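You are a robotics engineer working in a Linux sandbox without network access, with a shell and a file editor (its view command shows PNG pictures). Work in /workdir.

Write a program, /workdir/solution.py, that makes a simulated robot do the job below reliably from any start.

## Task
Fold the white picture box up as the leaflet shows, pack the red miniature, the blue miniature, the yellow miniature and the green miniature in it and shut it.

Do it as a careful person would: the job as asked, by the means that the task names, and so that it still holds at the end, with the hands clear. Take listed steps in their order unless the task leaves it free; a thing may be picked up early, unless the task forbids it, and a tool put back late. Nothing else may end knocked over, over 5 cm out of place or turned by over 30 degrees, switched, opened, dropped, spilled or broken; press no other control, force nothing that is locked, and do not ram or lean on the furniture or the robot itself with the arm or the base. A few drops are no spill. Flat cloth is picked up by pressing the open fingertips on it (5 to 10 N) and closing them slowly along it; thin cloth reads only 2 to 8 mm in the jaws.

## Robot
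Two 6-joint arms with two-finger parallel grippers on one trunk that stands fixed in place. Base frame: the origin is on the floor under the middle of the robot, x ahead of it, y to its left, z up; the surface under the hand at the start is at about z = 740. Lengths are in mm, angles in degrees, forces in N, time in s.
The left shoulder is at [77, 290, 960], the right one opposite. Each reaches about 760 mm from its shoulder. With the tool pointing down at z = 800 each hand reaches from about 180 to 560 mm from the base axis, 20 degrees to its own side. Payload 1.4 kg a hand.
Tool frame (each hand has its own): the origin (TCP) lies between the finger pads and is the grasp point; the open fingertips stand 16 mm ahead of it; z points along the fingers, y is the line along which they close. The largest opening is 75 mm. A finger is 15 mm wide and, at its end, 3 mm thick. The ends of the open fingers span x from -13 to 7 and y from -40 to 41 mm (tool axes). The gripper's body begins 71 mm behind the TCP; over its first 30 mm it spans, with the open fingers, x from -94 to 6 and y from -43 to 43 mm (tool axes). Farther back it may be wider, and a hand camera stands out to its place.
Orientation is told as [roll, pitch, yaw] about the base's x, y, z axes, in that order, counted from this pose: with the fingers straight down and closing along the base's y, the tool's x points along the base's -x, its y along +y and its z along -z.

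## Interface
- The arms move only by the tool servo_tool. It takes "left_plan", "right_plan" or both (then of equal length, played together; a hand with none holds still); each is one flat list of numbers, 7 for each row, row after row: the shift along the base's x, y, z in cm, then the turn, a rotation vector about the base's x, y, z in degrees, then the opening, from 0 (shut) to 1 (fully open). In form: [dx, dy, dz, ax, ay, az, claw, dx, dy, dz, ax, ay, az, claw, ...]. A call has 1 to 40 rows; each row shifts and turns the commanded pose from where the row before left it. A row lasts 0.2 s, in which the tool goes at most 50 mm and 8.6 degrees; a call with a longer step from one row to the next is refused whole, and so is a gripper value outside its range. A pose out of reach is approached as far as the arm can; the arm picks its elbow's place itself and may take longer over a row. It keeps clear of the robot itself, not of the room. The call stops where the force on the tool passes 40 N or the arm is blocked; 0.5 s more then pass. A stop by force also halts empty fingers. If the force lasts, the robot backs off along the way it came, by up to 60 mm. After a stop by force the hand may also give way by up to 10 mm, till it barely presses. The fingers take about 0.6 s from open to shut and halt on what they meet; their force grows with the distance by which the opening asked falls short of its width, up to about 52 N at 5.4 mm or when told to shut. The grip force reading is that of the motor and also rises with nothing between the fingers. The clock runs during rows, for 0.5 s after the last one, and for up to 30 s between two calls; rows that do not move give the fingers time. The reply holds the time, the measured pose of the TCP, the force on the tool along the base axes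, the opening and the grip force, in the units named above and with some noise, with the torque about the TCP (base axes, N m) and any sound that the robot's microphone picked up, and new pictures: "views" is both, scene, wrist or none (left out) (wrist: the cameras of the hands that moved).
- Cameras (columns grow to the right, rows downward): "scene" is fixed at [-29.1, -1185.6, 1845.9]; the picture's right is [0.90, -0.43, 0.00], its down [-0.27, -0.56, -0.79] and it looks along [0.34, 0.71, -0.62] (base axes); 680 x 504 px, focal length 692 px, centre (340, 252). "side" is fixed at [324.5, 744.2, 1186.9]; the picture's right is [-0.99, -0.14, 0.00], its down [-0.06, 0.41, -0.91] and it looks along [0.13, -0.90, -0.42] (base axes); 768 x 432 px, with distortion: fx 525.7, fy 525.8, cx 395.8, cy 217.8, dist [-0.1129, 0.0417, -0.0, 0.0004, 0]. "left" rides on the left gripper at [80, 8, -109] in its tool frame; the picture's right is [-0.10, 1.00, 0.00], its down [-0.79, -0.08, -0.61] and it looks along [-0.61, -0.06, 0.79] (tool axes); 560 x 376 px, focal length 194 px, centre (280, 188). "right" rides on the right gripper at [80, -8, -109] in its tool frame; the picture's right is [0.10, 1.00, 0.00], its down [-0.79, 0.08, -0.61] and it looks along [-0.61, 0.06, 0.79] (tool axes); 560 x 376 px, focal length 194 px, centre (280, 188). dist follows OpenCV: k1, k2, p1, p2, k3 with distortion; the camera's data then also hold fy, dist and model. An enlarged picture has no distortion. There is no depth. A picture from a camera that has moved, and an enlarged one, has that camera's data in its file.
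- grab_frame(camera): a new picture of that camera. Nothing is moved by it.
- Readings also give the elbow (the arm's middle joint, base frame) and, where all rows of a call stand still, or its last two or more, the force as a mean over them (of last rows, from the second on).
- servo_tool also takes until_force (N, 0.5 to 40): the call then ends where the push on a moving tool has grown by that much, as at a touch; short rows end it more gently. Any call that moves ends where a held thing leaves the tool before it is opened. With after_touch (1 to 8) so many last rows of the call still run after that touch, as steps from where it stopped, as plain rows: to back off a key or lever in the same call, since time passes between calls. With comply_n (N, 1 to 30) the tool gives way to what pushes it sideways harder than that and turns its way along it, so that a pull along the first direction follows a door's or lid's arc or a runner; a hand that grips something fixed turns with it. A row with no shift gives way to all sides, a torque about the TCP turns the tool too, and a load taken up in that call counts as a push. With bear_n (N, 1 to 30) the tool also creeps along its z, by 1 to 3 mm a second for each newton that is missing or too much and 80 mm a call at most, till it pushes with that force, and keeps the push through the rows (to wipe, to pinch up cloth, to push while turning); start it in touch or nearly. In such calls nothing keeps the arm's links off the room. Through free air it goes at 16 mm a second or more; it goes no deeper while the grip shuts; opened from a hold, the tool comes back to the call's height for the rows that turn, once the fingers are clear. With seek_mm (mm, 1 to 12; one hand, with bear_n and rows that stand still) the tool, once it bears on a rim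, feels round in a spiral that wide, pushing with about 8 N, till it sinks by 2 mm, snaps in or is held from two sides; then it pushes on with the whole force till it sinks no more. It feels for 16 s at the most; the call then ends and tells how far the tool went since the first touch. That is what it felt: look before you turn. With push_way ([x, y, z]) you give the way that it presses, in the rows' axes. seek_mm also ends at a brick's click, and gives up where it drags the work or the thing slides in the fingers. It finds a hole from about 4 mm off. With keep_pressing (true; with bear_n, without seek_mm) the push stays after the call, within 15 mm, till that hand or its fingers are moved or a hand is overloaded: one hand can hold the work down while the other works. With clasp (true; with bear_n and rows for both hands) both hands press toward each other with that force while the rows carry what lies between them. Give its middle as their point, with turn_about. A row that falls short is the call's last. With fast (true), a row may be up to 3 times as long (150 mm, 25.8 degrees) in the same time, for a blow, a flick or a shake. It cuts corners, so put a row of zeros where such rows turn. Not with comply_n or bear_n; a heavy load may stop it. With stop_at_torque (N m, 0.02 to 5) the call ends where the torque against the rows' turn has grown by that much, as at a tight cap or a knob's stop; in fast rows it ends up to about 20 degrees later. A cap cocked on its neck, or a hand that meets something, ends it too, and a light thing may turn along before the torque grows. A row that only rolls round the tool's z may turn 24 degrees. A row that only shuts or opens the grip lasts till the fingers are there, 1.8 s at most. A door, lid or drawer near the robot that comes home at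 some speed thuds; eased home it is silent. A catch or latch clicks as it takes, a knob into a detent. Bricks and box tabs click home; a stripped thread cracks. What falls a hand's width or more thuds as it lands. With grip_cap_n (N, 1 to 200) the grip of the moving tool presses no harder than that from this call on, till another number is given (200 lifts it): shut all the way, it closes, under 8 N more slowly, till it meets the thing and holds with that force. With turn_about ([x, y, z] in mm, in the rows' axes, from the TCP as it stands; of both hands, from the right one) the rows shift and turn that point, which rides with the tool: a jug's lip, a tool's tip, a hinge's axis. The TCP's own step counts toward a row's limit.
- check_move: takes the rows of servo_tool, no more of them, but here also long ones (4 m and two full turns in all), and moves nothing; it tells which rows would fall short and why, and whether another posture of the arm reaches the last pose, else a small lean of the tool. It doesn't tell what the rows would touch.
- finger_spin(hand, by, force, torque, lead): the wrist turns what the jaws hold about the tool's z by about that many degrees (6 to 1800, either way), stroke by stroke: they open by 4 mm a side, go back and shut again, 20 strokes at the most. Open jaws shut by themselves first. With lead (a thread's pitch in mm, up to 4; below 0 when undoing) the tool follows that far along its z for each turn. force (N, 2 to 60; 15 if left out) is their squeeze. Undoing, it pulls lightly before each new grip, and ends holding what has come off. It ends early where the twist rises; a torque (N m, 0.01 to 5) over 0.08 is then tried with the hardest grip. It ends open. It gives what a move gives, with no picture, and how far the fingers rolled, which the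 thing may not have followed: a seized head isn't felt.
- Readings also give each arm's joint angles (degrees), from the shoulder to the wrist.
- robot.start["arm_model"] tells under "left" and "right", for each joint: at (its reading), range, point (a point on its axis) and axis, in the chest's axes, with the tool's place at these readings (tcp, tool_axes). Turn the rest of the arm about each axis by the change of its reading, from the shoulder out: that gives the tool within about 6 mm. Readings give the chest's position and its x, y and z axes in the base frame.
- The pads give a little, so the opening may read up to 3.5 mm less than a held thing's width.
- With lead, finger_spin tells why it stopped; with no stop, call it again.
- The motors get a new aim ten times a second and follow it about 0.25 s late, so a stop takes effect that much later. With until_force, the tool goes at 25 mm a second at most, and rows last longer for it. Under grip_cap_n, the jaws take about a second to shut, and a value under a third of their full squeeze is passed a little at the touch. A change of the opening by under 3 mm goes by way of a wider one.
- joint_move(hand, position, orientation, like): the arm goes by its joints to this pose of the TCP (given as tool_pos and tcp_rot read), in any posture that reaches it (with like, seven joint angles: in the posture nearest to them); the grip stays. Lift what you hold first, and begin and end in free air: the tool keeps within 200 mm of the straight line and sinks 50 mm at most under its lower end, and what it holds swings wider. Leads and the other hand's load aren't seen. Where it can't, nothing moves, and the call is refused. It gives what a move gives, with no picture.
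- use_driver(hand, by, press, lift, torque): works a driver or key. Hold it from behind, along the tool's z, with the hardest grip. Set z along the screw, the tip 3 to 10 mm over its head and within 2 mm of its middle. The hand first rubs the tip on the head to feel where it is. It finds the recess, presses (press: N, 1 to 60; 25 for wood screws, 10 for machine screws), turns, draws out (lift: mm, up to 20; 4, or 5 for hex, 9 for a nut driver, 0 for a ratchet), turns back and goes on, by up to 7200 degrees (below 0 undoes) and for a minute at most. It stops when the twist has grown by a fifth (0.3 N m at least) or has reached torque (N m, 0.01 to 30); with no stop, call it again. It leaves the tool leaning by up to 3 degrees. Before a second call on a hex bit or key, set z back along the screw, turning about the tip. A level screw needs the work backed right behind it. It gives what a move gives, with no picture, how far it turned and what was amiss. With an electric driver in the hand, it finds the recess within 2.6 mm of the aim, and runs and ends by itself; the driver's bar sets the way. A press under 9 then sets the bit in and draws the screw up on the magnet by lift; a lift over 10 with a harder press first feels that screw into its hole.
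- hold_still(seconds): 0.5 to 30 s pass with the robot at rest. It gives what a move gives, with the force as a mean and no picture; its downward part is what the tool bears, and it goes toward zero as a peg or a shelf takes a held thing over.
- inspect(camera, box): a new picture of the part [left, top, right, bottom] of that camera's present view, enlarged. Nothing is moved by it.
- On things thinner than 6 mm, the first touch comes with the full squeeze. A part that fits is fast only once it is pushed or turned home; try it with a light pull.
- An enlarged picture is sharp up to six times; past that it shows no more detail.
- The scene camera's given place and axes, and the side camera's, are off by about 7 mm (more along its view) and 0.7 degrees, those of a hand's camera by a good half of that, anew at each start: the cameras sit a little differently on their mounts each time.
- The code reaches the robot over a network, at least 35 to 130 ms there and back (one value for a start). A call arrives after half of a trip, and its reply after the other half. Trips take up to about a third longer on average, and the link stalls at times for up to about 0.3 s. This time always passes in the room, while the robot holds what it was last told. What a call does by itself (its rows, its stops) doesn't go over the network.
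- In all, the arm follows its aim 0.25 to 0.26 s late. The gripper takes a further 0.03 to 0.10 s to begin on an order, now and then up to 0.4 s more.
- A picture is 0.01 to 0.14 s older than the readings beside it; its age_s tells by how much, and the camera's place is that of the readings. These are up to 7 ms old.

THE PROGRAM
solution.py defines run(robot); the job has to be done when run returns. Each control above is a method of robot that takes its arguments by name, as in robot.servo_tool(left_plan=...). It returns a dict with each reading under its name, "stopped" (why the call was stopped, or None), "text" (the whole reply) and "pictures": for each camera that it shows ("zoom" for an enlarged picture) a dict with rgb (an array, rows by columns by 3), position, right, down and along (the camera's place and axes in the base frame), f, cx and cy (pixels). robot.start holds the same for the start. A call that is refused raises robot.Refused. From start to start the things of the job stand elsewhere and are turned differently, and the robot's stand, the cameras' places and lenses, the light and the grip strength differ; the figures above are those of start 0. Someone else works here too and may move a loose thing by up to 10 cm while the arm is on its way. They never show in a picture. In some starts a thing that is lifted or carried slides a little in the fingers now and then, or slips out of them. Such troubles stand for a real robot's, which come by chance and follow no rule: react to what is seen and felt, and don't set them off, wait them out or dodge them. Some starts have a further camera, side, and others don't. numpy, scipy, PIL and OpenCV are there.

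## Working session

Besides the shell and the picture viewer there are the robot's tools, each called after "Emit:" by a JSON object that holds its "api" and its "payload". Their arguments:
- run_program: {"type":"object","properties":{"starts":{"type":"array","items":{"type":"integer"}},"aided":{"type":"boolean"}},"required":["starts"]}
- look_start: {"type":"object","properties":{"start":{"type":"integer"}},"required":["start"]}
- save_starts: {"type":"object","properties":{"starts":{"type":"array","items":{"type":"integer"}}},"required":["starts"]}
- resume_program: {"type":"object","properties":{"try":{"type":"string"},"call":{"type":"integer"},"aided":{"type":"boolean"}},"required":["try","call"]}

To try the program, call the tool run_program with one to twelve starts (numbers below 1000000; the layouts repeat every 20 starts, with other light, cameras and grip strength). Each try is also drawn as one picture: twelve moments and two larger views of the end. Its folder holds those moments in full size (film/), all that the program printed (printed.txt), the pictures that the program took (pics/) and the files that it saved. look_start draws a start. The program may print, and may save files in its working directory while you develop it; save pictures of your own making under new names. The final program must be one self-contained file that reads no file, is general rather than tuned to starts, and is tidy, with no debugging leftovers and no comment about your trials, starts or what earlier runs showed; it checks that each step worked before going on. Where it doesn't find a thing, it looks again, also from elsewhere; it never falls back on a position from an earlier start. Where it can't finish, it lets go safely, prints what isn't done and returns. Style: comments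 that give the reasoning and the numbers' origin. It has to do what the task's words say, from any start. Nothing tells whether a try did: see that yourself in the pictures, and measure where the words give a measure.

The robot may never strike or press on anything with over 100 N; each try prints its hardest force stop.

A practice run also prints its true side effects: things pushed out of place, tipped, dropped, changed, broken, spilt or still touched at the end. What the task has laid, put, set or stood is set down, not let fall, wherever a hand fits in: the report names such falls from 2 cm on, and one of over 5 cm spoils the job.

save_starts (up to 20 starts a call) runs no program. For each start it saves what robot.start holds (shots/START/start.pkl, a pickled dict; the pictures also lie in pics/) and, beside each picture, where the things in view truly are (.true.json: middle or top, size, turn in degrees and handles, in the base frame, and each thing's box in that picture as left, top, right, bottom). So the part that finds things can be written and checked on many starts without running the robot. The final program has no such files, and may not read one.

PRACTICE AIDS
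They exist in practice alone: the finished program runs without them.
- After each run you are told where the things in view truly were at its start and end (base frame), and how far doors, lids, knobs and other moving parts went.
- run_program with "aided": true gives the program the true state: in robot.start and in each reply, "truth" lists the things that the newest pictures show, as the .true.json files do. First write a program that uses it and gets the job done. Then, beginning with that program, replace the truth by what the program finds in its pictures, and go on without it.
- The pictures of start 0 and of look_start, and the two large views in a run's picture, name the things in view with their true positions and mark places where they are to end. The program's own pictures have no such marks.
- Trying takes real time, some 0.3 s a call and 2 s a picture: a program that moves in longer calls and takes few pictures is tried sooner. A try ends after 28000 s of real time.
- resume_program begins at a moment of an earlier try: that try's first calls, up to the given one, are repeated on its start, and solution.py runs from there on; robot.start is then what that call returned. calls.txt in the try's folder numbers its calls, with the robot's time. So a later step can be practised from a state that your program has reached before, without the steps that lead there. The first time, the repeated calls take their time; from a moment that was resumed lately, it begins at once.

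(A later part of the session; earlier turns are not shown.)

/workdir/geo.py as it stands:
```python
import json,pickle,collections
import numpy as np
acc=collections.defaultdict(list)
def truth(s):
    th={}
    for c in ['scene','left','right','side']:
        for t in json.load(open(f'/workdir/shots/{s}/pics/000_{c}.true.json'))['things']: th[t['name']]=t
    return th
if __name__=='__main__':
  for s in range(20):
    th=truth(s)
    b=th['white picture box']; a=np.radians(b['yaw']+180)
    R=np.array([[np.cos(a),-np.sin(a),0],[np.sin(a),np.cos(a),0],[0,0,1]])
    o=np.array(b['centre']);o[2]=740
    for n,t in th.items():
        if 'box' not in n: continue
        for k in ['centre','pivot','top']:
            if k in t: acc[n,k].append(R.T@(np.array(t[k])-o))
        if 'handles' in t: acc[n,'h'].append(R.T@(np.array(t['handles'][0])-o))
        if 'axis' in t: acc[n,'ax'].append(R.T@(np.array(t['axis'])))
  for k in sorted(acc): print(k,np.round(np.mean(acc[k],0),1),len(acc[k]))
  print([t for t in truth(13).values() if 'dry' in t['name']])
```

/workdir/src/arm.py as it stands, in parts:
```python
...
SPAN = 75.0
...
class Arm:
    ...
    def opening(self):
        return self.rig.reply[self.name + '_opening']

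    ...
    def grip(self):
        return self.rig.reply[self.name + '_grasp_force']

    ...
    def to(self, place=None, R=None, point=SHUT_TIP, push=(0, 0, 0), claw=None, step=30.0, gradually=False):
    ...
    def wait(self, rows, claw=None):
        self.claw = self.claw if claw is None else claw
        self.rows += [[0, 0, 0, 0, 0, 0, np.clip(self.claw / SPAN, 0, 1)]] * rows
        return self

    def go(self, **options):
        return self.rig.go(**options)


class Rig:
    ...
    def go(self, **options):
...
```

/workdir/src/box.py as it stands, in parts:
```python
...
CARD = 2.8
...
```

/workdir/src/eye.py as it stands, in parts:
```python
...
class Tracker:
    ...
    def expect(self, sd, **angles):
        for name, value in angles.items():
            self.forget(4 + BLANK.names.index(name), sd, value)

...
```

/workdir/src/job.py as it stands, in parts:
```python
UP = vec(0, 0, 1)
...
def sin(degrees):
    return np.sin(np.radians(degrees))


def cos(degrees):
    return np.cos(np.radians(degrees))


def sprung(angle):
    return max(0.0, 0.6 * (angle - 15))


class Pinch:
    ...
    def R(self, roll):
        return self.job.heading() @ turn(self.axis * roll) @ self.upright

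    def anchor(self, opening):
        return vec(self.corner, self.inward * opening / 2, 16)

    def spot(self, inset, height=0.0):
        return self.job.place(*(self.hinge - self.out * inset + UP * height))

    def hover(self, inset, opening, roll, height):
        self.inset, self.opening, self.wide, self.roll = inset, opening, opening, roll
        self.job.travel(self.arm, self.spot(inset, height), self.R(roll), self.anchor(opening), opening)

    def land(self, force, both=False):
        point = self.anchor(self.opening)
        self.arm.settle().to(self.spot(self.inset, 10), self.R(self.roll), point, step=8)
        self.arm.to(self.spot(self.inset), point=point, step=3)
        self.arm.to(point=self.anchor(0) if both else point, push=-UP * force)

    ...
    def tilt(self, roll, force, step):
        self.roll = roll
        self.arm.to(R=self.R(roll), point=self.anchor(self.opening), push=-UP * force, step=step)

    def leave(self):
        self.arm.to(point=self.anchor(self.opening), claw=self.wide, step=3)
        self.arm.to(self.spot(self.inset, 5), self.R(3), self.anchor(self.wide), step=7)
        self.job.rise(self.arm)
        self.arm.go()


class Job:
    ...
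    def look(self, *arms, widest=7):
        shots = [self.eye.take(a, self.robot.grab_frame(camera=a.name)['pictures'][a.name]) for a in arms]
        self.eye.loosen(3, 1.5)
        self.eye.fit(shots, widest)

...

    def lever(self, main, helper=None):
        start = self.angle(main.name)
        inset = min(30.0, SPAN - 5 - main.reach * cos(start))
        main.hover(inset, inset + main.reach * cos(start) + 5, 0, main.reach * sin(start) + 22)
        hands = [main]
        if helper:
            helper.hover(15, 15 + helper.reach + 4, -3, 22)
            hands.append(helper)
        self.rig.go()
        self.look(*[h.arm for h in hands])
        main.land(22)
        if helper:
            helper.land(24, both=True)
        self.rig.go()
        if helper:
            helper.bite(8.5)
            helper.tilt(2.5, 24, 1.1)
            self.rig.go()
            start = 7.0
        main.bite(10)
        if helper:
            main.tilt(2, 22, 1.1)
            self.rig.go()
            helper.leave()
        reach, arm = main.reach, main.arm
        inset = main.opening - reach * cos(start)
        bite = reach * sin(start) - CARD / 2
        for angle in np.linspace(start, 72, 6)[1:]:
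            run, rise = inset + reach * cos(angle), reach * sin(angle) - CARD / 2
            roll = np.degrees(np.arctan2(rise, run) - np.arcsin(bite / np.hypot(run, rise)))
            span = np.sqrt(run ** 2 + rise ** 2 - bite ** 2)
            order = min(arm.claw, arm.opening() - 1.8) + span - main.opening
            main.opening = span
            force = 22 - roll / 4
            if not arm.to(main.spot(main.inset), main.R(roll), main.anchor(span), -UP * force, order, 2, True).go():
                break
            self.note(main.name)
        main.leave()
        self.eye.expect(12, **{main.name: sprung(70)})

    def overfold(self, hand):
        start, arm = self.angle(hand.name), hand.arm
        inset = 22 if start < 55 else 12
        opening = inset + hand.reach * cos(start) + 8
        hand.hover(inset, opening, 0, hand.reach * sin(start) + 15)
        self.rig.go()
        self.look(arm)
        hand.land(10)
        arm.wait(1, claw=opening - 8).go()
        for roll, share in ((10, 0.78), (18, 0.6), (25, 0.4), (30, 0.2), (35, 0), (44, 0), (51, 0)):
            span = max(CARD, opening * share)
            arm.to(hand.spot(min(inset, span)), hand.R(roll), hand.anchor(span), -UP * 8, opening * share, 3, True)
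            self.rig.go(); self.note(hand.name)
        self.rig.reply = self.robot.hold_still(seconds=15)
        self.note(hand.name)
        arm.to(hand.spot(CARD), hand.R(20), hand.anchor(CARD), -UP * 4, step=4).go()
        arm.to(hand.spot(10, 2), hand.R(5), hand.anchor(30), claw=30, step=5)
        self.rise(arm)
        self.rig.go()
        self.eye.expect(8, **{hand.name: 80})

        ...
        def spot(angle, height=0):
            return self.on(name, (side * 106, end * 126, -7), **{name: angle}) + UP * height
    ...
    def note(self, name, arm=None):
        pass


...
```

```bash
cd /workdir && cat src/box.py src/eye.py src/dev.py
```

```text
TABLE = 740.0
CARD = 2.8


def mirrored(half):
    return half + [(-x, y) for x, y in half[::-1]]


def flipped(outline, side):
    return [(side * x, y) for x, y in outline]


def blank_panels():
    panels = [('base', None, (0, 0), (0, 1), mirrored([(91.5, -96.5), (91.5, 96.5)])),
              ('front', 'base', (0, 96.5), (0, 1), mirrored([(92.5, 96.5), (92.5, 135.7)])),
              ('top', 'front', (0, 135.7), (0, 1), mirrored([(88.3, 135.7), (88.3, 142.6)])),
              ('inner', 'top', (0, 142.6), (0, 1),
               mirrored([(88.3, 142.6), (85.5, 179), (67.5, 179), (65.5, 182), (34.5, 182), (32.5, 179)])),
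              ('back', 'base', (0, -96.5), (0, -1), mirrored([(91.5, -135.5), (91.5, -96.5)])),
              ('lid', 'back', (0, -135.5), (0, -1), mirrored([(87.5, -318.4), (87.5, -135.5)])),
              ('flap', 'lid', (0, -318.4), (0, -1), mirrored([(70.5, -351), (82, -318.4)]))]
    for side, mark in ((1, '+'), (-1, '-')):
        panels += [
            ('side' + mark, 'base', (side * 91.5, 0), (side, 0),
             flipped([(91.5, -93.5), (130.5, -93.5), (130.5, 93.5), (91.5, 93.5)], side)),
            ('ear' + mark, 'side' + mark, (0, 93.5), (0, 1),
             flipped([(94.5, 93.5), (128.5, 93.5), (128.5, 123.5), (118.5, 143.5), (94.5, 143.5)], side)),
            ('heel' + mark, 'side' + mark, (0, -93.5), (0, -1),
             flipped([(94.5, -93.5), (128.5, -93.5), (128.5, -120), (118.5, -140), (94.5, -140)], side)),
            ('wing' + mark, 'lid', (side * 87.5, 0), (side, 0),
             flipped([(87.5, -142), (95, -144.2), (103, -150.8), (111, -161.5), (118, -176), (118, -302),
                      (87.5, -313)], side))]
    return panels


class Blank:
    def __init__(self):
        panels = blank_panels()
        self.names = [p[0] for p in panels]
        self.parent = [self.names.index(p[1]) if p[1] else -1 for p in panels]
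        self.pivot = np.array([[*p[2], CARD / 2] for p in panels])
        self.axis = np.array([[p[3][1], -p[3][0], 0] for p in panels], float)
        self.outline = []
        for p in panels:
            o = np.array(p[4], float)
            self.outline.append(o if cv2.contourArea(o.astype(np.float32), True) > 0 else o[::-1])
        self.moves = np.eye(len(panels), dtype=bool)
        for i, parent in enumerate(self.parent):
            if parent >= 0:
                self.moves[i] |= self.moves[parent]
        self.moves[:, 0] = False
        rims = [(i, o) for i, o in enumerate(self.outline)]
        rims += [(0, vec((x - 18, 87.7), (x - 18, 92.3), (x + 18, 92.3), (x + 18, 87.7))) for x in (-50, 50)]
        owner, spot, along = [], [], []
        for i, o in rims:
            for a, b in zip(o, np.roll(o, -1, 0)):
                n = max(1, round(np.linalg.norm(b - a) / 4))
                way = (b - a) / np.linalg.norm(b - a)
                for s in (np.arange(n) + 0.5) / n:
                    beyond = a + (b - a) * s + vec(way[1], -way[0]) * 1.2
                    if not any(self.covers(k, beyond[None])[0] for k in range(len(panels)) if k != i):
                        owner.append(i), spot.append(a + (b - a) * s), along.append([*way, 0])
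        self.owner, self.spot, self.along = np.array(owner), np.array(spot), np.array(along)

    def covers(self, i, xy):
        a = self.outline[i]
        b = np.roll(a, -1, 0)
        x, y = xy[:, :1], xy[:, 1:2]
        crosses = (a[:, 1] > y) != (b[:, 1] > y)
        at = a[:, 0] + (y - a[:, 1]) * (b[:, 0] - a[:, 0]) / (b[:, 1] - a[:, 1] + 1e-9)
        return (crosses & (x < at)).sum(1) % 2 == 1

    def frames(self, pose, angles):
        R, t = np.empty((len(self.names), 3, 3)), np.empty((len(self.names), 3))
        R[0], t[0] = turn(0, 0, pose[3]), pose[:3]
        for i in range(1, len(self.names)):
            k = self.parent[i]
            R[i] = R[k] @ turn(self.axis[i] * angles[i])
            t[i] = t[k] + (R[k] - R[i]) @ self.pivot[i]
        return R, t

    def rim(self, R, t, eye):
        local = np.einsum('kji,kj->ki', R, eye - t)
        height = np.where(local[:, 2] > CARD / 2, CARD, 0.0)
        o = self.owner
        points = np.einsum('nij,nj->ni', R[o], np.c_[self.spot, height[o]]) + t[o]
        along = np.einsum('nij,nj->ni', R[o], self.along) * np.where(height[o] > 0, 1, -1)[:, None]
        return points, along

    def hidden(self, R, t, eye, points, owner):
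        out = np.zeros(len(points), bool)
        for i in range(len(self.names)):
            a, b = R[i].T @ (eye - t[i]), (points - t[i]) @ R[i]
            s = (CARD / 2 - a[2]) / (b[:, 2] - a[2] + 1e-9)
            some = (s > 0) & (s < 1) & (owner != i) & ~out
            out[some] = self.covers(i, a[:2] + (b[some, :2] - a[:2]) * s[some, None])
        return out


BLANK = Blank()


class View:
    def __init__(self, picture):
        self.rgb = picture['rgb']
        self.eye = np.array(picture['position'], float)
        self.R = Rotation.from_matrix(np.c_[picture['right'], picture['down'], picture['along']]).as_matrix()
        self.f, self.centre = picture['f'], vec(picture['cx'] - 0.5, picture['cy'] - 0.5)
        self.red = cv2.GaussianBlur(self.rgb[..., 0].astype(np.float32), (0, 0), 0.7)
        self.free = np.ones(self.red.shape, np.uint8)

    def project(self, points):
        c = (np.asarray(points) - self.eye) @ self.R
        return c[..., :2] / np.maximum(c[..., 2:], 1e-3) * self.f + self.centre

    def sample(self, image, uv):
        uv = np.clip(uv, -10, 10000).astype(np.float32)
        return cv2.remap(image, uv[..., 0], uv[..., 1], cv2.INTER_LINEAR, borderMode=cv2.BORDER_REPLICATE)

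    def shows(self, uv):
        h, w = self.free.shape
        ok = (uv > 2).all(1) & (uv[:, 0] < w - 3) & (uv[:, 1] < h - 3)
        ok[ok] = self.free[uv[ok, 1].astype(int), uv[ok, 0].astype(int)] > 0
        return ok

    def edges(self, R, t, sigma):
        points, along = BLANK.rim(R, t, self.eye)
        uv = self.project(points)
        keep = np.flatnonzero(self.shows(uv))
        keep = keep[~BLANK.hidden(R, t, self.eye, points[keep], BLANK.owner[keep])]
        if not len(keep):
            return keep, np.zeros((0, 3)), np.zeros((0, 3)), np.zeros(0), np.zeros(0)
        points, uv = points[keep], uv[keep]
        run = self.project(points + along[keep]) - uv
        length = np.linalg.norm(run, axis=1)
        out = np.c_[-run[:, 1], run[:, 0]] / length[:, None]
        reach = int(2.5 * sigma + 3) * 2
        steps = np.arange(-reach - 4, reach + 5) / 2
        line = self.sample(self.red, uv[:, None] + out[:, None] * steps[:, None])
        drop = (line[:, 2:-6] - line[:, 6:-2])
        peak = (drop >= np.roll(drop, 1, 1)) & (drop > np.roll(drop, -1, 1))
        peak[:, [0, -1]] = False
        bend = np.minimum(np.roll(drop, 1, 1) + np.roll(drop, -1, 1) - 2 * drop, -1e-3)
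        place = steps[4:-4] - np.clip((np.roll(drop, -1, 1) - np.roll(drop, 1, 1)) / (2 * bend), -.5, .5) / 2
        strength = np.clip((drop / (line[:, :-8] + 15) - 0.06) / 0.15, 0, 1) * peak
        weight = strength * np.exp(-0.5 * (place / sigma) ** 2)
        total = weight.sum(1)
        miss = (weight * place).sum(1) / (total + 1e-9)
        trust = total / (total + 0.3) * np.minimum(1, length * 2)
        c = (points - self.eye) @ self.R
        slope = np.c_[out, -(out * c[:, :2]).sum(1) / c[:, 2]] * (self.f / c[:, 2:]) @ self.R.T
        return keep, points, slope, miss, trust


FINGER_APEX = vec(6.0, 39.0, 13.5)
LOCAL = vec(0.12, 0.2, 0.25, 0.25, 0.25, 0.2)


def hand_parts(opening):
    parts = []
    for side in (1, -1):
        y = opening / 2
        parts.append(vec((6, y, 16), (-6, y, 16), (6, y + 3, 16), (-6, y + 3, 16), (6, y + 9, -15), (-30, y + 9, -15),
                         (6, y, -15), (-30, y, -15)) * vec(1, side, 1))
        parts.append(vec((6, y + 9, -15), (-30, y + 9, -15), (6, y, -15), (-30, y, -15), (6, y + 30, -60),
                         (-95, y + 30, -62), (6, y, -62), (-95, y, -62)) * vec(1, side, 1))
    wide = max(45, opening / 2 + 32)
    parts.append(np.array([(x, y, z) for x in (8, -95) for y in (wide, -wide) for z in (-58, -100)], float))
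    return parts


def tube(a, b, radius):
    return np.array([end + radius * d for end in (a, b) for d in np.vstack([np.eye(3), -np.eye(3)]) * 1.3])


class Tracker:
    def __init__(self, rig):
        self.rig = rig
        hand = [1.2, 1.2, 1.2, 2.5, 2.5, 2.5] + [0.3] * 12 + [*LOCAL] + [4.0] * 3 + [0.4] * 3
        self.P = np.diag(vec(10, 10, 3, 3, *[0.2] * 15, *hand, *hand) ** 2)
        self.x = np.zeros(len(self.P))
        self.box, self.angles = self.x[:4], self.x[4:19]
        self.first, self.seen_at, self.mount = {}, {}, {}
        for k, arm in enumerate((rig.left, rig.right)):
            self.first[arm] = 19 + 30 * k
            self.seen_at[arm] = arm.q
            p, R = arm.reading()
            view = View(rig.reply['pictures'][arm.name])
            self.mount[arm] = R.T @ (view.eye - p), R.T @ view.R
            arm.error = lambda q, arm=arm: self.basis(arm, q) @ self.x[self.first[arm]:self.first[arm] + 24]

    def kinship(self, arm, q):
        return np.exp(-np.linalg.norm(q - self.seen_at[arm]) / 40)

    def basis(self, arm, q):
        a = np.radians(2 * q)
        return np.hstack([np.eye(6), np.diag(np.sin(a)), np.diag(np.cos(a)), np.eye(6) * self.kinship(arm, q)])

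    def camera_in_tool(self, arm):
        off = self.x[self.first[arm] + 24:self.first[arm] + 30]
        return self.mount[arm][0] + off[:3], turn(off[3:]) @ self.mount[arm][1]

    def aim(self, view, arm, q):
        p, R, axes, points = arm.chain.frames(arm.true(q))
        eye, Rc = self.camera_in_tool(arm)
        view.eye, view.R = p + R @ eye, R @ Rc
        moves = np.zeros((6, len(self.x)))
        k = self.first[arm]
        moves[:, k:k + 24] = np.vstack([np.radians(np.cross(axes, view.eye - points).T), axes.T]) @ self.basis(arm, q)
        moves[:3, k + 24:k + 27] = moves[3:, k + 27:k + 30] = R
        return moves

    def cover(self, view, arm):
        for other in self.first:
            p, R, _, joints = other.chain.frames(other.true(other.joints()))
            parts = [part @ R.T + p for part in hand_parts(other.opening())]
            if other is not arm:
                parts += [tube(p + R @ vec(-45, 0, -100), joints[4], 35), tube(joints[4], joints[3], 35),
                          tube(joints[3], joints[2], 35), tube(p + R @ vec(0, 0, -120), p + R @ vec(90, 0, -115), 20)]
            for part in parts:
                part = part[(part - view.eye) @ view.R[:, 2] > 5]
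                if len(part) > 2:
                    uv = np.clip(view.project(part), -5000, 5000).astype(np.int32)
                    cv2.fillConvexPoly(view.free, cv2.convexHull(uv), 0)
        view.free = cv2.erode(view.free, np.ones((9, 9), np.uint8))

    def forget(self, index, sd, value=None):
        self.P[index, :] = self.P[:, index] = 0
        self.P[index, index] = sd ** 2
        if value is not None:
            self.x[index] = value

    def expect(self, sd, **angles):
        for name, value in angles.items():
            self.forget(4 + BLANK.names.index(name), sd, value)

    def loosen(self, mm, degrees):
        self.P[[0, 1, 3], [0, 1, 3]] += vec(mm, mm, degrees) ** 2

    def frames(self):
        return BLANK.frames(self.box, self.angles)

    def take(self, arm, picture):
        q = arm.joints()
        local = np.arange(18, 24) + self.first[arm]
        keep = 0.9 * self.kinship(arm, q)
        self.x[local] *= keep
        self.P[local, :] *= keep
        self.P[:, local] *= keep
        self.P[local, local] += (1 - keep ** 2) * LOCAL ** 2
        self.seen_at[arm] = q
        view = View(picture)
        self.aim(view, arm, q)
        self.cover(view, arm)
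        return view, arm, q

    def equations(self, shot, R, t, sigma):
        view = shot[0]
        camera = self.aim(*shot)
        keep, points, slope, miss, trust = view.edges(R, t, sigma)
        J = -np.c_[slope, np.radians(np.cross(points - view.eye, slope))] @ camera
        J[:, :3] = slope
        J[:, 3] = np.radians(np.cross(points - t[0], slope)[:, 2])
        axes, pivots = np.einsum('kij,kj->ki', R, BLANK.axis), np.einsum('kij,kj->ki', R, BLANK.pivot) + t
        lever = np.cross(points[:, None] - pivots, slope[:, None])
        J[:, 4:19] = np.radians((lever * axes).sum(2)) * BLANK.moves[BLANK.owner[keep]]
        return J, miss, trust

    def fit(self, shots, widest):
        before, prior = self.x.copy(), np.linalg.inv(self.P)
        for sigma in [s for s in (14, 10, 7, 5, 3.5, 2.5, 1.7, 1.2, 0.8) if s <= widest for _ in range(2)]:
            R, t = self.frames()
            J, miss, trust = (np.concatenate(v) for v in zip(*[self.equations(s, R, t, sigma) for s in shots]))
            weighted = J.T * trust / (1.5 * sigma) ** 2
            H = weighted @ J + prior
            self.x += np.linalg.solve(H, weighted @ miss - prior @ (self.x - before))
        self.P = np.linalg.inv(H)
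        return (trust > 0.4).sum(), len(trust)

    def see_fingers(self, arm, pictures):
        view = View(pictures[0])
        bright = np.max([p['rgb'][..., 1] for p in pictures], 0).astype(np.float32)
        k = self.first[arm] + 24
        for side in (1, -1):
            apex = FINGER_APEX * vec(1, side, 1)
            view.eye, view.R = self.camera_in_tool(arm)
            guess = view.project(apex)
            left, top = guess.astype(int) - 22
            patch = cv2.resize(bright[top:top + 50, left:left + 45], None, fx=4, fy=4, interpolation=cv2.INTER_CUBIC)
            dark = patch < np.percentile(patch, (3, 60)).mean()
            _, labels, stats, _ = cv2.connectedComponentsWithStats(dark.astype(np.uint8))
            rows, columns = np.nonzero(labels == 1 + np.argmax(stats[1:, cv2.CC_STAT_AREA]))
            found = vec(columns[rows < rows.min() + 12].mean(), rows.min()) / 4 - 0.375 + (left, top)
            slope = np.array([view.project(apex + d) - guess for d in np.eye(3)]).T
            J = np.zeros((2, len(self.x)))
            J[:, k:k + 6] = -np.c_[slope, np.radians(np.cross(apex - view.eye, slope))]
            gain = self.P @ J.T @ np.linalg.inv(J @ self.P @ J.T + 0.3 ** 2 * np.eye(2))
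            self.x += gain @ (found - guess)
            self.P -= gain @ J @ self.P


import pickle,builtins,os,traceback
DRY=os.getcwd().startswith('/tmp/dry')
LOG=open('log.txt','w')
def log(*a): builtins.print(*a,file=LOG,flush=True)
def f1(v,f='%.1f'): return '('+' '.join(f%x for x in np.ravel(v))+')'
TN={'left side':'side+','right side':'side-','left front ear':'ear+','right front ear':'ear-','left back ear':'heel+','right back ear':'heel-','front wall':'front','wall top':'top','inner wall':'inner','back wall':'back','lid':'lid','left lid wing':'wing+','right lid wing':'wing-','lid flap':'flap'}
def tr(r): return {t['name'].replace('white picture box','').strip():t for t in r.get('truth',[])}
def tangs(r): return {TN[k]:v['now'] for k,v in tr(r).items() if 'now' in v and k in TN}
def save(n,rgb): cv2.imwrite(n+'.jpg',rgb[...,::-1],[cv2.IMWRITE_JPEG_QUALITY,92])
def draw(v,R,t):
    im=v.rgb.copy(); keep,P,sl,miss,w=v.edges(R,t,1)
    for u,ww in zip(v.project(P),w): cv2.circle(im,tuple(int(x) for x in np.round(u)),1,(255,0,0) if ww<.4 else (0,0,255),-1)
    return im
class Spy:
    def __init__(s,robot,start,n): s.r,s.start,s.n,s.Refused=robot,start,n,robot.Refused; s.truth={}; s.box=None; s.things={}
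    def __getattr__(s,k):
        def call(**a):
            r=getattr(s.r,k)(**a); s.n+=1; s.truth.update(tangs(r)); s.seen=tangs(r); s.things.update(tr(r))
            if '' in tr(r): t=tr(r)['']; s.box=vec(*t['centre'],(t['yaw']+360)%360-180,t['tilt'])
            for l in r['text'].split('\n'):
                if l and not l.startswith(('time','left_','right_','chest','left joints','right joints','stops so far')) and k in('servo_tool','hold_still'): log('  >>',s.n,l[:130])
            return r
        return call
class Dev(Job):
    n=0; rec=[]
    def local(s,P): return s.heading().T@(P-s.box[:3])
    def look(s,*arms,widest=7):
        pics=[s.robot.grab_frame(camera=a.name)['pictures'][a.name] for a in arms]
        shots=[s.eye.take(a,p) for a,p in zip(arms,pics)]
        prior=s.eye.x[:19].copy(),np.sqrt(np.diag(s.eye.P)[:19])
        if not DRY:
            s.eye.expect(1,**s.robot.truth); s.eye.loosen(3,1.5)
            if s.off is not None and np.abs((s.robot.box[[0,1,3]]+s.off)-s.box[[0,1,3]]).max()>8: log('  jump',f1(s.robot.box[[0,1,3]]+s.off-s.box[[0,1,3]])); s.box[[0,1,3]]=s.robot.box[[0,1,3]]+s.off
        q=s.eye.fit(shots,widest) if not DRY else (0,0)
        if DRY: return pics
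        s.off=s.box[[0,1,3]]-s.robot.box[[0,1,3]]
        s.rec.append(dict(shots=[(v.rgb,v.free,v.eye,v.R,v.f,v.centre) for v,_,_ in shots],x=s.eye.x[:19].copy(),prior=prior,truth=dict(s.robot.truth),things=dict(s.robot.things)))
        for v,a,_ in shots: save('v%03d'%s.n,draw(v,*s.eye.frames())); s.n+=1
        log('v%03d'%(s.n-1),'#%d'%s.robot.n,''.join(a.name[0] for a in arms),'%d/%d'%q,f1(s.box,'%.0f'),'off',f1(s.off,'%.0f'),' '.join('%s=%.0f'%(k,v) for k,v in s.robot.truth.items() if abs(v-s.last.get(k,0))>1.5)); s.last.update({k:v for k,v in s.robot.truth.items() if abs(v-s.last.get(k,0))>1.5})
        return pics
    def note(s,name,arm=None,keep=False):
        arm=arm or s.left
        r=s.robot.inspect(camera=arm.name,box=[100,20,460,300]); R=s.rig.reply
        if keep: save('v%03d'%s.n,r['pictures']['zoom']['rgb']); s.n+=1
        p,Rr=arm.pose(); gp,gR=arm.goal()
        log('   ',' '.join('%s=%.0f'%(n,s.robot.truth.get(n,-99)) for n in name.split()),'o%.1f/%.1f g%.0f'%(arm.opening(),arm.claw,arm.grip()),'e',f1(s.heading().T@(p+Rr@SHUT_TIP-gp-gR@SHUT_TIP),'%.0f'),'push',f1(arm.push,'%.0f'),'F',f1(R[arm.name+'_force'],'%.0f'))
    def shot(s,cam='scene',at=(0,0,20),w=110):
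        if DRY: return
        if cam in('left','right'): box=[100,20,460,300]
        else:
            u=View(s.robot.start['pictures'][cam]).project(s.place(*at)); box=[int(max(0,u[0]-w)),int(max(0,u[1]-w*.7)),int(u[0]+w),int(u[1]+w*.7)]
        r=s.robot.inspect(camera=cam,box=box); save('v%03d'%s.n,r['pictures']['zoom']['rgb']); log('v%03d'%s.n,'zoom',cam); s.n+=1
    def state(s):
        e=s.eye
        return dict(start=s.robot.start,n=s.robot.n,truth=s.robot.truth,tbox=s.robot.box,things=s.robot.things,reply={k:v for k,v in s.rig.reply.items() if k!='pictures'},x=e.x,P=e.P,seen=[e.seen_at[a] for a in(s.left,s.right)],
            arms=[{k:getattr(a,k) for k in('command','q','push','claw','slip','rows')} for a in(s.left,s.right)],job={k:v for k,v in s.__dict__.items() if k not in('robot','rig','left','right','eye','box','n','last')})
    def restore(s,c):
        e=s.eye; e.x[:]=c['x']; e.P[:]=c['P']; s.rig.reply=c['reply']; s.robot.truth,s.robot.box,s.robot.things=c['truth'],c['tbox'],c['things']; s.__dict__.update(c['job'])
        for a,q,d in zip((s.left,s.right),c['seen'],c['arms']): e.seen_at[a]=q; a.__dict__.update(d)
def run(robot):
    c=pickle.load(open(RESUME,'rb')) if RESUME else None
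    if DRY and c: robot.r.update(c['reply'])
    spy=Spy(robot,c['start'] if c else robot.start,c['n'] if c else 0); s=Dev(spy); s.off=None; s.last={}
    if c: s.restore(c)
    else:
        t=tr(robot.start)['']; s.box[:]=*t['centre'][:2],740,(t['yaw']+360)%360-180
    try:
        for step in TODO or STEPS:
            log('==',step,'#%d'%spy.n); pickle.dump(s.state(),open('ck_%s.pkl'%step,'wb')); getattr(s,step)(); s.rig.go()
        pickle.dump(s.state(),open('ck_end.pkl','wb'))
    except Exception as e: log('CRASH',repr(e),[(f.name,f.lineno) for f in traceback.extract_tb(e.__traceback__)])
    log('== end #%d'%spy.n); pickle.dump(s.rec,open('rec.pkl','wb'))
```

```bash
cd /workdir && cat src/e_ratchet.py dry.py; ls runs | tail -12; cut -c1-200 runs/038_start*/log.txt | head -70
```

```text
def run(robot):
    s=Lab(robot); s.calibrate(); L,Rt,g,W=s.L,s.R,s.g,s.W
    def ang(a,name):
        r=robot.inspect(camera=a.name,box=[100,20,460,260]); s.truth.update(tangs(r)); return tangs(r).get(name,0)
    def hold(t):
        for _ in range(t//30): g.reply=robot.hold_still(seconds=30)
    class Hand:
        def __init__(h,arm,H,u,yaw,pitch):
            h.arm,h.H,h.u=arm,vec(*H,3),vec(*u,0); h.ax=np.cross(h.u,vec(0,0,1)); h.R0=turn(0,0,yaw)@DOWN; h.sg=np.sign(h.R0[:,1]@h.u); h.pitch=pitch
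            h.px=-6*np.sign((turn(h.u*pitch)@h.R0)[2,0]) if pitch else 0
        def R(h,roll): return s.B()@turn(h.ax*roll)@turn(h.u*h.pitch)@h.R0
        def A(h,op): return vec(h.px,-h.sg*(op/2+1),16)
        def G(h): return g.reply[h.arm.name+'_grasp_force']
    def catch(hs,name,ell,top,dwell=0,a=16,F=8.5):
        op=a+ell+4; r0=-np.degrees(2.8/op); P=(0,0,-26); o=[]
        for h in hs: h.at=h.H-h.u*(a+1); h.arm.swing(W(*(h.at+(0,0,25))),h.R(r0),h.A(op),claw=op/75)
        g.go(grip_cap_n=200); s.look(*[h.arm for h in hs])
        for h in hs: h.arm.to(W(*(h.at+(0,0,11))),point=h.A(op)).to(W(*h.at),h.R(r0),point=h.A(op),step=3).to(point=vec(h.px,0,16),push=P)
        g.go()
        st=lambda:o.append('%.1f g'%ang(hs[0].arm,name)+'/'.join('%.0f'%h.G() for h in hs))
        for k in range(5):
            for h in hs:
                if k==0 or h.G()<F: h.arm.wait(1,claw=(h.arm.opening()-(6.5 if k==0 else 3))/75)
            g.go()
            if min(h.G() for h in hs)>F: break
        st()
        for h in hs: h.op=h.arm.opening()
        for roll in np.arange(r0+2,r0+30,2):
            for h in hs: h.arm.to(R=h.R(roll),point=h.A(h.op),push=P,step=1.1)
            g.go(); st(); th=s.truth.get(name,0)
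            if max(h.G() for h in hs)<1 or th>top: break
        if dwell: hold(dwell); st()
        for h in hs: h.arm.wait(1,claw=(h.op+8)/75)
        g.go()
        for h in hs: h.arm.to(step=3).to(W(*(h.at+(0,0,35))),point=h.A(op))
        g.go(); st(); log(name,'catch',' | '.join(o))
    def lever(h,name,ell):
        th=s.truth.get(name,20); c,e=ell*np.cos(np.radians(th)),ell*np.sin(np.radians(th)); arm=h.arm; P=(0,0,-26)
        a=min(32,69-c); op=a+c+5; at=h.H-h.u*(a+1)
        arm.swing(W(*(at+(0,0,e+20))),h.R(0),h.A(op),claw=op/75).go(); s.look(arm)
        arm.to(W(*(at+(0,0,11))),point=h.A(op)).to(W(*at),point=h.A(op),step=3).to(point=h.A(op),push=P).go()
        arm.wait(1,claw=(op-8)/75).go()
        for roll in range(3,31,3):
            r=np.radians(roll); w=a*np.cos(r)+np.sqrt(max(0,ell**2-min(a*np.sin(r)+e,.8*ell)**2))
            arm.to(W(*at),h.R(roll),point=h.A(w),push=P,step=4,claw=(w-3)/75)
        arm.go(); top=ang(arm,name); free(arm); log(name,'lever',top,ang(arm,name))
    def free(arm):
        arm.wait(1,claw=min(1,(arm.opening()+22)/75)).go(); arm.to(step=3); p,R=arm.goal()
        arm.to(p+R@vec(0,0,16-45)+vec(0,0,10)).go()
    def twist(h,name,ell,dwell):
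        th=s.truth.get(name,40); c,e=ell*np.cos(np.radians(th)),ell*np.sin(np.radians(th)); arm=h.arm; P=(0,0,-20); a=25 if th<60 else 12
        op=a+max(c,5)+8; at=h.H-h.u*(a+1); o=[]
        arm.swing(W(*(at+(0,0,e+20))),h.R(0),h.A(op),claw=op/75).go(); s.look(arm)
        arm.to(W(*(at+(0,0,11))),point=h.A(op)).to(W(*at),point=h.A(op),step=3).to(point=h.A(op),push=P).go()
        for roll,w in ((10,48),(20,40),(25,30),(30,20),(35,10),(40,0),(48,0)):
            w=min(w,op); arm.to(W(*(h.H-h.u*min(a+1,3+w))),h.R(roll),point=h.A(w),push=P,step=3,claw=w/75)
        arm.go()
        for _ in range(dwell//30+1):
            o.append('%.1f T%s'%(ang(arm,name),f1(np.array(g.reply[arm.name+'_wrist_torque'])*10)))
            if _<dwell//30: hold(30)
        free(arm); o.append('free %.1f'%ang(arm,name)); hold(30); o.append('%.1f'%ang(arm,name)); log(name,'twist',dwell,' | '.join(o))
    def ratchet(h1,h2,name,ell):
        P=(0,0,-26); o=[]; r0=-3
        st=lambda t='':o.append('%s %.1f o%.0f g%.0f/%.0f'%(t,ang(h2.arm,name),h2.arm.opening(),h1.G(),h2.G()))
        for h,a in ((h1,16),(h2,28)):
            h.a=a; h.op=a+ell+4; h.at=h.H-h.u*(a+1); h.arm.swing(W(*(h.at+(0,0,25))),h.R(r0),h.A(h.op),claw=h.op/75)
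        g.go(grip_cap_n=200); s.look(h1.arm,h2.arm)
        for h in (h1,h2): h.arm.to(W(*(h.at+(0,0,11))),point=h.A(h.op)).to(W(*h.at),h.R(r0),point=h.A(h.op),step=3).to(point=vec(h.px,0,16),push=P)
        g.go()
        def pinch(h,F):
            for k in range(5):
                h.arm.wait(1,claw=(h.arm.opening()-(6.5 if k==0 else 4))/75).go()
                if h.G()>F: break
            h.op=h.arm.opening()
        pinch(h1,8.5); st('p1')
        h1.arm.to(R=h1.R(r0+5.5),point=h1.A(h1.op),push=P,step=1.1).go(); st('up')
        pinch(h2,12); st('p2')
        h2.arm.to(R=h2.R(r0+3),point=h2.A(h2.op),push=P,step=1.1).go(); st('2')
        h1.arm.wait(1,claw=(h1.op+9)/75).go(); st('rel'); h1.arm.to(step=3).to(W(*(h1.at-h1.u*10+(0,0,70))),point=h1.A(h1.op)).go(); st('gone')
        a=h2.op-ell; e=4.5; w0=h2.op; order=h2.arm.claw*75
        for roll in range(3,31,3):
            r=np.radians(roll-r0); w=a*np.cos(r)+np.sqrt(max(0,ell**2-min(a*np.sin(r)+e,.8*ell)**2))
            h2.arm.to(W(*h2.at),h2.R(roll),point=h2.A(w),push=P,step=2,claw=(order+w-w0)/75).go(); st(roll)
        free(h2.arm); st('free'); log(name,'ratchet',' | '.join(o))
    l,r=Hand(L,(91.5,70),(1,0),-90,-15),Hand(Rt,(91.5,-80),(1,0),90,25)
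    ratchet(r,l,'side+',39)
    Rt.swing(vec(300,-350,900),DOWN).go()
    m=Hand(L,(91.5,30),(1,0),-90,0)
    if s.truth.get('side+',40)<5: return
    for _ in range(3):
        if s.truth.get('side+',40)>28: break
        lever(m,'side+',39)
    for t in (0,30,120,300): twist(m,'side+',39,t)
    hold(120); log(ang(L,'side+'))
    s.done()
"""offline reach check: python3 dry.py START  (a robot that just follows its rows)"""
import pickle,sys,runpy,os,io,contextlib,numpy as np
from scipy.spatial.transform import Rotation as Rot
st=pickle.load(open(f'/workdir/shots/{sys.argv[1]}/start.pkl','rb'))
import geo; st["truth"]=list(geo.truth(int(sys.argv[1])).values())
os.makedirs('/tmp/dry',exist_ok=True); os.chdir('/tmp/dry')
m=runpy.run_path('/workdir/solution.py')
D=np.diag([-1.,1,-1])
class Fake:
    class Refused(Exception): pass
    def __init__(s):
        s.start=st; s.r=dict(st); s.r['pictures']=dict(st['pictures'],zoom=st['pictures']['scene']); s.r['text']=''
        s.ch={h:m['Chain'](st['arm_model'][h],np.array([0,0,960.])) for h in('left','right')}
    def servo_tool(s,**k):
        r=dict(s.r)
        for h in('left','right'):
            if h+'_plan' not in k: continue
            p=np.array(r[h+'_tool_pos']);R=Rot.from_euler('xyz',r[h+'_tcp_rot'],degrees=True).as_matrix()@D
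            q=np.array(r[h+'_joint angles'])[[0,1,3,4,5,6]]
            for row in np.reshape(k[h+'_plan'],(-1,7)):
                p=p+row[:3]*10; R=m['turn'](row[3:6])@R; q=s.ch[h].solve(p,R,q)
            r[h+'_tool_pos']=p.tolist(); r[h+'_tcp_rot']=Rot.from_matrix(R@D).as_euler('xyz',degrees=True).tolist(); r[h+'_joint angles']=np.insert(q,2,0).tolist(); r[h+'_opening']=row[6]*75
        s.r=r; return r
    def __getattr__(s,n): return lambda **k:s.r
with contextlib.redirect_stdout(io.StringIO()): m['run'](Fake())
print('dry ok')
035_start5
036_start4
037_start4
038_start4
039_start4
040_start4
041_start4
042_start12
042_start4
042_start9
043_start4
044_start4
v01  l fit 725/788 (326.3 4.6 739.7 -8.3) tip (21.4 106.7 146.1) op 74.9 F (0.1 0.9 1.8) |  box (328.0 4.0 741.0) -10.0 t0
v03  l fit 479/551 (327.6 7.1 739.4 -8.2) tip (81.9 81.8 113.5) op 74.9 F (0.9 -0.9 0.2) |  box (328.0 4.0 741.0) -10.0 t0
v05  l fit 487/510 (327.6 8.2 739.2 -8.3) tip (47.5 72.6 102.5) op 74.9 F (-0.5 -1.2 1.6) |  box (328.0 4.0 741.0) -10.0 t0
v07  r fit 427/532 (324.7 8.4 740.4 -8.1) tip (105.2 -75.9 29.0) op 59.0 F (-3.7 -1.6 1.8) |  box (328.0 4.0 741.0) -10.0 t0
  >> stopped in row 2 (left hand): the arm was blocked (hand on something outside); the commanded pose is now the measured one
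  >> stopped in row 7 (left hand): the arm was blocked (hand on something outside); the commanded pose is now the measured one
  >> stopped in row 7 (left hand): the arm was blocked (hand on something outside); the commanded pose is now the measured one
side+ ratchet p1 0.2 o71 g12/0 | up 7.5 o71 g10/0 | p2 7.3 o58 g10/13 | 2 11.2 o58 g8/12 | rel 11.3 o58 g0/12 | gone 11.2 o58 g0/12 | 3 17.6 o57 g0/10 | 6 22.5 o57 g0/7 | 9 26.1 o56 g0/6 | 12 31.0 o55
v08  l fit 153/153 (324.2 7.2 740.3 -8.3) tip (84.3 29.9 27.1) op 74.4 F (-6.6 6.0 0.4) | side+=18 box (329.0 3.0 742.0) -10.0 t0
side+ lever 9.3 9.4
v09  l fit 148/148 (322.9 7.0 740.3 -8.1) tip (87.4 28.6 24.3) op 73.0 F (-7.0 4.4 -0.1) | side+=9 ear+=1 box (327.0 3.0 741.0) -10.0 t0
side+ lever 9.0 9.0
v10  l fit 148/150 (321.1 7.0 740.4 -7.7) tip (88.1 29.5 23.9) op 74.9 F (-6.8 4.0 1.1) | side+=9 ear+=1 box (325.0 3.0 741.0) -9.0 t0
side+ lever 13.9 13.9
v11  l fit 151/155 (318.7 6.4 740.4 -7.6) tip (92.4 29.5 26.7) op 70.8 F (-9.3 6.1 1.1) | side+=14 ear+=1 box (323.0 3.0 741.0) -9.0 t0
  >> stopped in row 21 (left hand): the force on the tool passed its limit at 40 N (the readings are from after the stop); the commanded pose is now the measured one
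side+ twist 0 33.0 T(-0.4 -0.8 0.4) | free 33.0 | 33.0
v12  l fit 163/180 (303.7 3.3 740.2 -6.8) tip (107.3 31.4 34.8) op 65.5 F (-9.8 5.9 0.8) | side+=33 ear+=1 box (307.0 0.0 741.0) -8.0 t0
  >> stopped in row 15 (left hand): the held thing left the tool; the commanded pose is now the measured one
side+ twist 30 101.7 T(0.6 0.6 0.8) | 106.0 T(0.3 0.3 0.5) | free 60.3 | 60.3
v13  l fit 33/222 (301.0 2.6 740.1 -8.0) tip (91.0 31.5 50.0) op 38.9 F (-8.8 5.3 0.8) | side+=60 box (275.0 1.0 742.0) -5.0 t0
  >> stopped in row 20 (left hand): the force on the tool passed its limit at 40 N (the readings are from after the stop); the commanded pose is now the measured one
side+ twist 120 124.8 T(7.5 21.7 5.8) | 127.1 T(5.6 9.5 3.5) | 127.9 T(4.5 7.9 2.6) | 128.4 T(3.8 6.6 1.7) | 128.8 T(3.5 6.0 1.5) | free 76.6 | 76.5
v14  l fit 19/230 (296.5 4.5 740.2 -9.5) tip (92.5 33.1 49.8) op 29.0 F (-6.2 3.4 0.3) | side+=72 box (275.0 10.0 742.0) -7.0 t0
side+ twist 300 10.6 T(-0.6 -1.2 0.0) | 10.5 T(-0.6 -1.0 0.9) | 10.4 T(-0.4 -1.6 1.0) | 10.2 T(0.2 -1.9 1.0) | 10.1 T(-0.1 -2.0 0.8) | 10.0 T(0.2 -2.0 0.6) | 9.9 T(-0.1 -2.0 0.7) | 9.7 T(0.7 -2.2 1.2)
28.2
```

View /workdir/start0/pics/000_scene.png

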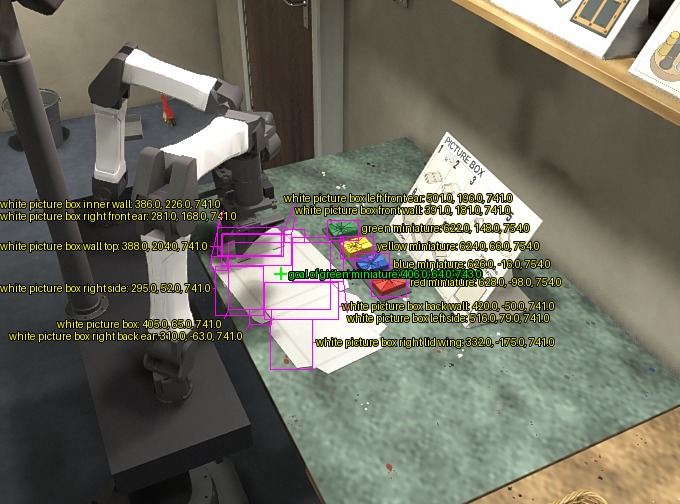

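```bash
cd /workdir && ./lg 4 70; cut -c1-900 runs/038_start4/log.txt | grep ratchet
```

```text
== fold_far_side #9
  jump (8.8 -4.1 2.7)
v001 #17 lr 560/683 (351 -2 741 3) off (-3 6 2) 
v003 #20 lr 423/529 (351 -2 741 3) off (-3 6 2) 
    side+=1 o63.8/63.6 g0 e (-1 0 -5) push (0 0 -20) F (4 -1 17)
    side+=1 o60.0/60.1 g0 e (-3 0 -5) push (0 0 -18) F (4 -2 15)
    side+=1 o55.2/55.5 g0 e (-4 0 -5) push (0 0 -16) F (3 -1 11)
    side+=1 o49.9/49.9 g0 e (-5 0 -5) push (0 0 -14) F (4 -1 8)
    side+=1 o43.4/43.9 g0 e (-4 -0 -6) push (0 0 -13) F (3 -2 11)
v004 #42 l 273/325 (352 -1 741 2) off (-2 6 1) 
v006 #45 lr 413/520 (352 -1 741 3) off (-2 6 2) 
    side+=2 o56.4/56.3 g0 e (5 0 -4) push (0 0 -20) F (4 -2 14)
    side+=2 o52.3/53.0 g0 e (3 -0 -4) push (0 0 -18) F (4 -2 13)
    side+=2 o48.0/48.3 g0 e (3 -0 -5) push (0 0 -16) F (4 -1 8)
    side+=2 o42.7/43.4 g0 e (0 0 -5) push (0 0 -13) F (4 -2 7)
    side+=2 o37.0/37.5 g0 e (-1 0 -5) push (0 0 -11) F (4 -1 8)
v007 #70 l 276/329 (350 0 741 3) off (-2 6 2) side+=2
v009 #73 lr 415/523 (350 0 741 3) off (-2 6 2) 
    side+=2 o63.4/63.6 g0 e (-2 2 -4) push (0 0 -20) F (3 -2 17)
    side+=2 o59.3/59.7 g0 e (-4 2 -5) push (0 0 -18) F (2 -1 14)
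    side+=2 o54.0/54.8 g0 e (-5 2 -5) push (0 0 -16) F (3 -1 12)
    side+=2 o48.0/48.7 g0 e (-5 1 -6) push (0 0 -14) F (4 -2 11)
    side+=2 o41.0/42.0 g0 e (-6 1 -6) push (0 0 -13) F (2 0 11)
v010 #95 l 281/334 (351 0 741 3) off (-2 6 2) 
v012 #98 lr 418/527 (351 0 741 3) off (-2 6 2) 
    side+=20 o67.4/66.0 g9 e (-3 1 -5) push (0 0 -20) F (4 -0 18)
    side+=31 o64.8/63.6 g5 e (-3 1 -4) push (0 0 -18) F (5 0 15)
    side+=10 o60.0/60.2 g0 e (-4 1 -5) push (0 0 -17) F (3 -0 14)
    side+=10 o54.0/54.6 g0 e (-5 1 -5) push (0 0 -15) F (2 -2 10)
    side+=10 o47.8/47.9 g0 e (-4 1 -5) push (0 0 -13) F (1 -1 13)
v013 #120 l 271/327 (351 1 741 3) off (-3 7 2) side+=10
v014 #122 l 200/206 (351 1 741 3) off (-3 7 2) 
    side+=23 o65.0/64.2 g7 e (-1 -0 -5) push (0 0 -20) F (4 -2 18)
    side+=11 o61.4/61.2 g0 e (-2 -1 -5) push (0 0 -18) F (3 -2 16)
    side+=11 o56.4/56.9 g0 e (-3 -1 -4) push (0 0 -17) F (1 -0 14)
    side+=11 o50.6/51.1 g0 e (-3 -1 -5) push (0 0 -15) F (2 -2 13)
    side+=11 o43.9/44.7 g0 e (-3 -1 -5) push (0 0 -13) F (2 -2 10)
v015 #137 l 250/256 (351 2 741 3) off (-3 8 2) 
v016 #139 l 199/206 (351 1 741 3) off (-3 7 2) 
    side+=24 o65.0/63.2 g8 e (-0 -1 -5) push (0 0 -20) F (4 -1 17)
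    side+=34 o62.6/61.2 g5 e (-1 -2 -4) push (0 0 -19) F (6 -2 15)
    side+=40 o60.0/58.1 g4 e (1 -2 -4) push (0 0 -17) F (4 -2 15)
    side+=16 o54.0/54.8 g0 e (-1 -2 -3) push (0 0 -15) F (2 -1 12)
    side+=16 o47.3/48.2 g0 e (-1 -2 -4) push (0 0 -13) F (4 -1 11)
v017 #154 l 252/257 (350 1 741 3) off (-3 7 2) side+=16
CRASH Trouble('the side+ does not stay up') [('run', 925), ('fold_far_side', 811), ('crease', 807)]
== end #154
side+ ratchet p1 0.2 o71 g12/0 | up 7.5 o71 g10/0 | p2 7.3 o58 g10/13 | 2 11.2 o58 g8/12 | rel 11.3 o58 g0/12 | gone 11.2 o58 g0/12 | 3 17.6 o57 g0/10 | 6 22.5 o57 g0/7 | 9 26.1 o56 g0/6 | 12 31.0 o55 g0/7 | 15 35.0 o54 g0/4 | 18 37.4 o54 g0/2 | 21 41.2 o53 g0/4 | 24 17.7 o52 g0/0 | 27 17.7 o51 g0/0 | 30 17.7 o49 g0/0 | free 17.7 o71 g0/0
```

```bash
cd /workdir && python3 - <<'E'
import re
s=open('src/job.py').read()
a=s.index('    def lever(self'); b=s.index('    def overfold(self')
s=s[:a]+'''    def lever(self, main, helper=None):
        start, reach, arm = self.angle(main.name), main.reach, main.arm
        inset = min(30.0, SPAN - 5 - reach * cos(start))
        main.hover(inset, inset + reach * cos(start) + 5, -4.5, reach * sin(start) + 22)
        hands = [main]
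        if helper:
            helper.hover(15, 15 + helper.reach + 4, -3, 22)
            hands.append(helper)
        self.rig.go()
        self.look(*[h.arm for h in hands])
        main.land(24)
        if helper:
            helper.land(25, both=True)
        self.rig.go()
        if helper:
            helper.bite(8.5); self.note(main.name, helper.arm)
            helper.tilt(2.5, 25, 1.1)
            self.rig.go(); self.note(main.name, helper.arm)
            start = 7.0
        main.bite(12); self.note(main.name)
        if helper:
            main.tilt(-0.5, 24, 1.1)
            self.rig.go(); self.note(main.name)
            helper.arm.wait(1, claw=helper.wide).go()
            helper.leave(); self.note(main.name)
        inset = arm.opening() - reach * cos(start)
        bite = reach * sin(start) + 1
        for angle in np.arange(start + 10, 76, 7):
            run, rise = inset + reach * cos(angle), reach * sin(angle) - CARD / 2
            roll = np.degrees(np.arctan2(rise, run) - np.arcsin(bite / np.hypot(run, rise)))
            span = np.sqrt(run ** 2 + rise ** 2 - bite ** 2)
            order = min(arm.claw, arm.opening() - 2.8) + span - main.opening
            main.opening = span
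            force = 24 - max(0, roll) / 4
            if not arm.to(main.spot(main.inset), main.R(roll), main.anchor(span), -UP * force, order, 2, True).go():
                break
            self.note(main.name)
            if arm.grip() < 1:
                break
        main.leave()
        self.eye.expect(12, **{main.name: sprung(70)})

'''+s[b:]
open('src/job.py','w').write(s)
E
./mk 4 039 fold_far_side fold_far_side fold_near_side
```

```text
resume try 039_start4 call 9
dry ok
== fold_far_side #9
== fold_near_side #67
== end #117
```

Emit:
{"api": "resume_program", "payload": {"try": "039_start4", "call": 9, "aided": true}}

```text
start 4: the program ran to its end; ended at 213 s after 160 calls; force stops 0; side effects: none; picture: runs/045_start4/film.png
truly, at the start (base frame, mm): white picture box middle [328.0, 4.0, 741.0], turned 170.0 degrees; red miniature middle [573.0, -113.0, 754.0], turned 85.0 degrees; white picture box inside top [327.0, 3.0, 743.0], turned 170.0 degrees; blue miniature middle [585.0, -31.0, 754.0], turned 80.0 degrees; yellow miniature middle [596.0, 50.0, 754.0], turned 83.0 degrees; green miniature middle [607.0, 131.0, 754.0], turned 79.0 degrees; white picture box back wall middle [308.0, -110.0, 741.0], turned to -0.0 degrees (shut 90.0, open 0.0); white picture box inner wall middle [355.0, 164.0, 741.0], turned to 0.0 degrees (shut 90.0, open 0.0); white picture box wall top middle [351.0, 142.0, 741.0], turned to 0.0 degrees (shut 90.0, open 0.0); white picture box front wall middle [347.0, 119.0, 741.0], turned to -0.0 degrees (shut 90.0, open 0.0); white picture box left back ear middle [417.0, -128.0, 741.0], turned to 0.0 degrees (shut 90.0, open 0.0); white picture box lid middle [289.0, -220.0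, 741.0], turned to 0.0 degrees (shut 90.0, open 0.0); white picture box right back ear middle [199.0, -91.0, 741.0], turned to 0.0 degrees (shut 90.0, open 0.0); white picture box right front ear middle [238.0, 139.0, 741.0], turned to 0.0 degrees (shut 90.0, open 0.0); white picture box left front ear middle [457.0, 101.0, 741.0], turned to 0.0 degrees (shut 90.0, open 0.0); white picture box left lid wing middle [389.0, -239.0, 741.0], turned to 0.0 degrees (shut 90.0, open 0.0)
truly, at the end (base frame, mm): white picture box middle [348.0, -13.0, 742.0], turned -178.0 degrees; red miniature middle [573.0, -113.0, 754.0], turned 85.0 degrees; white picture box inside top [348.0, -15.0, 743.0], turned -178.0 degrees; blue miniature middle [585.0, -31.0, 754.0], turned 80.0 degrees; yellow miniature middle [596.0, 50.0, 754.0], turned 83.0 degrees; green miniature middle [607.0, 131.0, 754.0], turned 79.0 degrees; white picture box left front ear middle [455.0, 108.0, 742.0], turned to 0.0 degrees (shut 90.0, open 0.0); white picture box left side middle [459.0, -9.0, 742.0], turned to 0.2 degrees (shut 90.0, open 0.0); white picture box front wall middle [344.0, 103.0, 742.0], turned to 0.3 degrees (shut 90.0, open 0.0); white picture box wall top middle [343.0, 126.0, 742.0], turned to -0.0 degrees (shut 90.0, open 0.0); white picture box inner wall middle [342.0, 148.0, 742.0], turned to -0.0 degrees (shut 90.0, open 0.0); drying board middle [590.0, 9.0, 743.0], turned 82.0 degrees; white picture box lid flap middle [361.0, -347.0, 742.0], turned to 0.0 degrees (shut 90.0, open 0.0); white picture box left back ear middle [463.0, -124.0, 742.0], turned to 0.4 degrees (shut 90.0, open 0.0); white picture box lid middle [357.0, -240.0, 741.0], turned to 0.0 degrees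 (shut 90.0, open 0.0); white picture box right lid wing middle [255.0, -247.0, 742.0], turned to 0.1 degrees (shut 90.0, open 0.0)
truly, parts that move: white picture box back wall turns from 90 (shut) to 0 (open) degrees: -0 at the start, -0.1 to 0.3 on the way, -0 at the end; white picture box inner wall turns from 90 (shut) to 0 (open) degrees: 0 at the start, 0 to 0 on the way, -0 at the end; white picture box wall top turns from 90 (shut) to 0 (open) degrees: 0 at the start, 0 to 0 on the way, -0 at the end; white picture box front wall turns from 90 (shut) to 0 (open) degrees: -0 at the start, -0 to 0.3 on the way, 0.3 at the end; white picture box left back ear turns from 90 (shut) to 0 (open) degrees: 0 at the start, 0 to 0.4 on the way, 0.4 at the end; white picture box lid turns from 90 (shut) to 0 (open) degrees: 0 at the start, -0.3 to 0.1 on the way, 0 at the end; white picture box right back ear turns from 90 (shut) to 0 (open) degrees: 0 at the start, 0 to 0 on the way, 0 at the end; white picture box right front ear turns from 90 (shut) to 0 (open) degrees: 0 at the start, 0 to 0.1 on the way, 0.1 at the end
```

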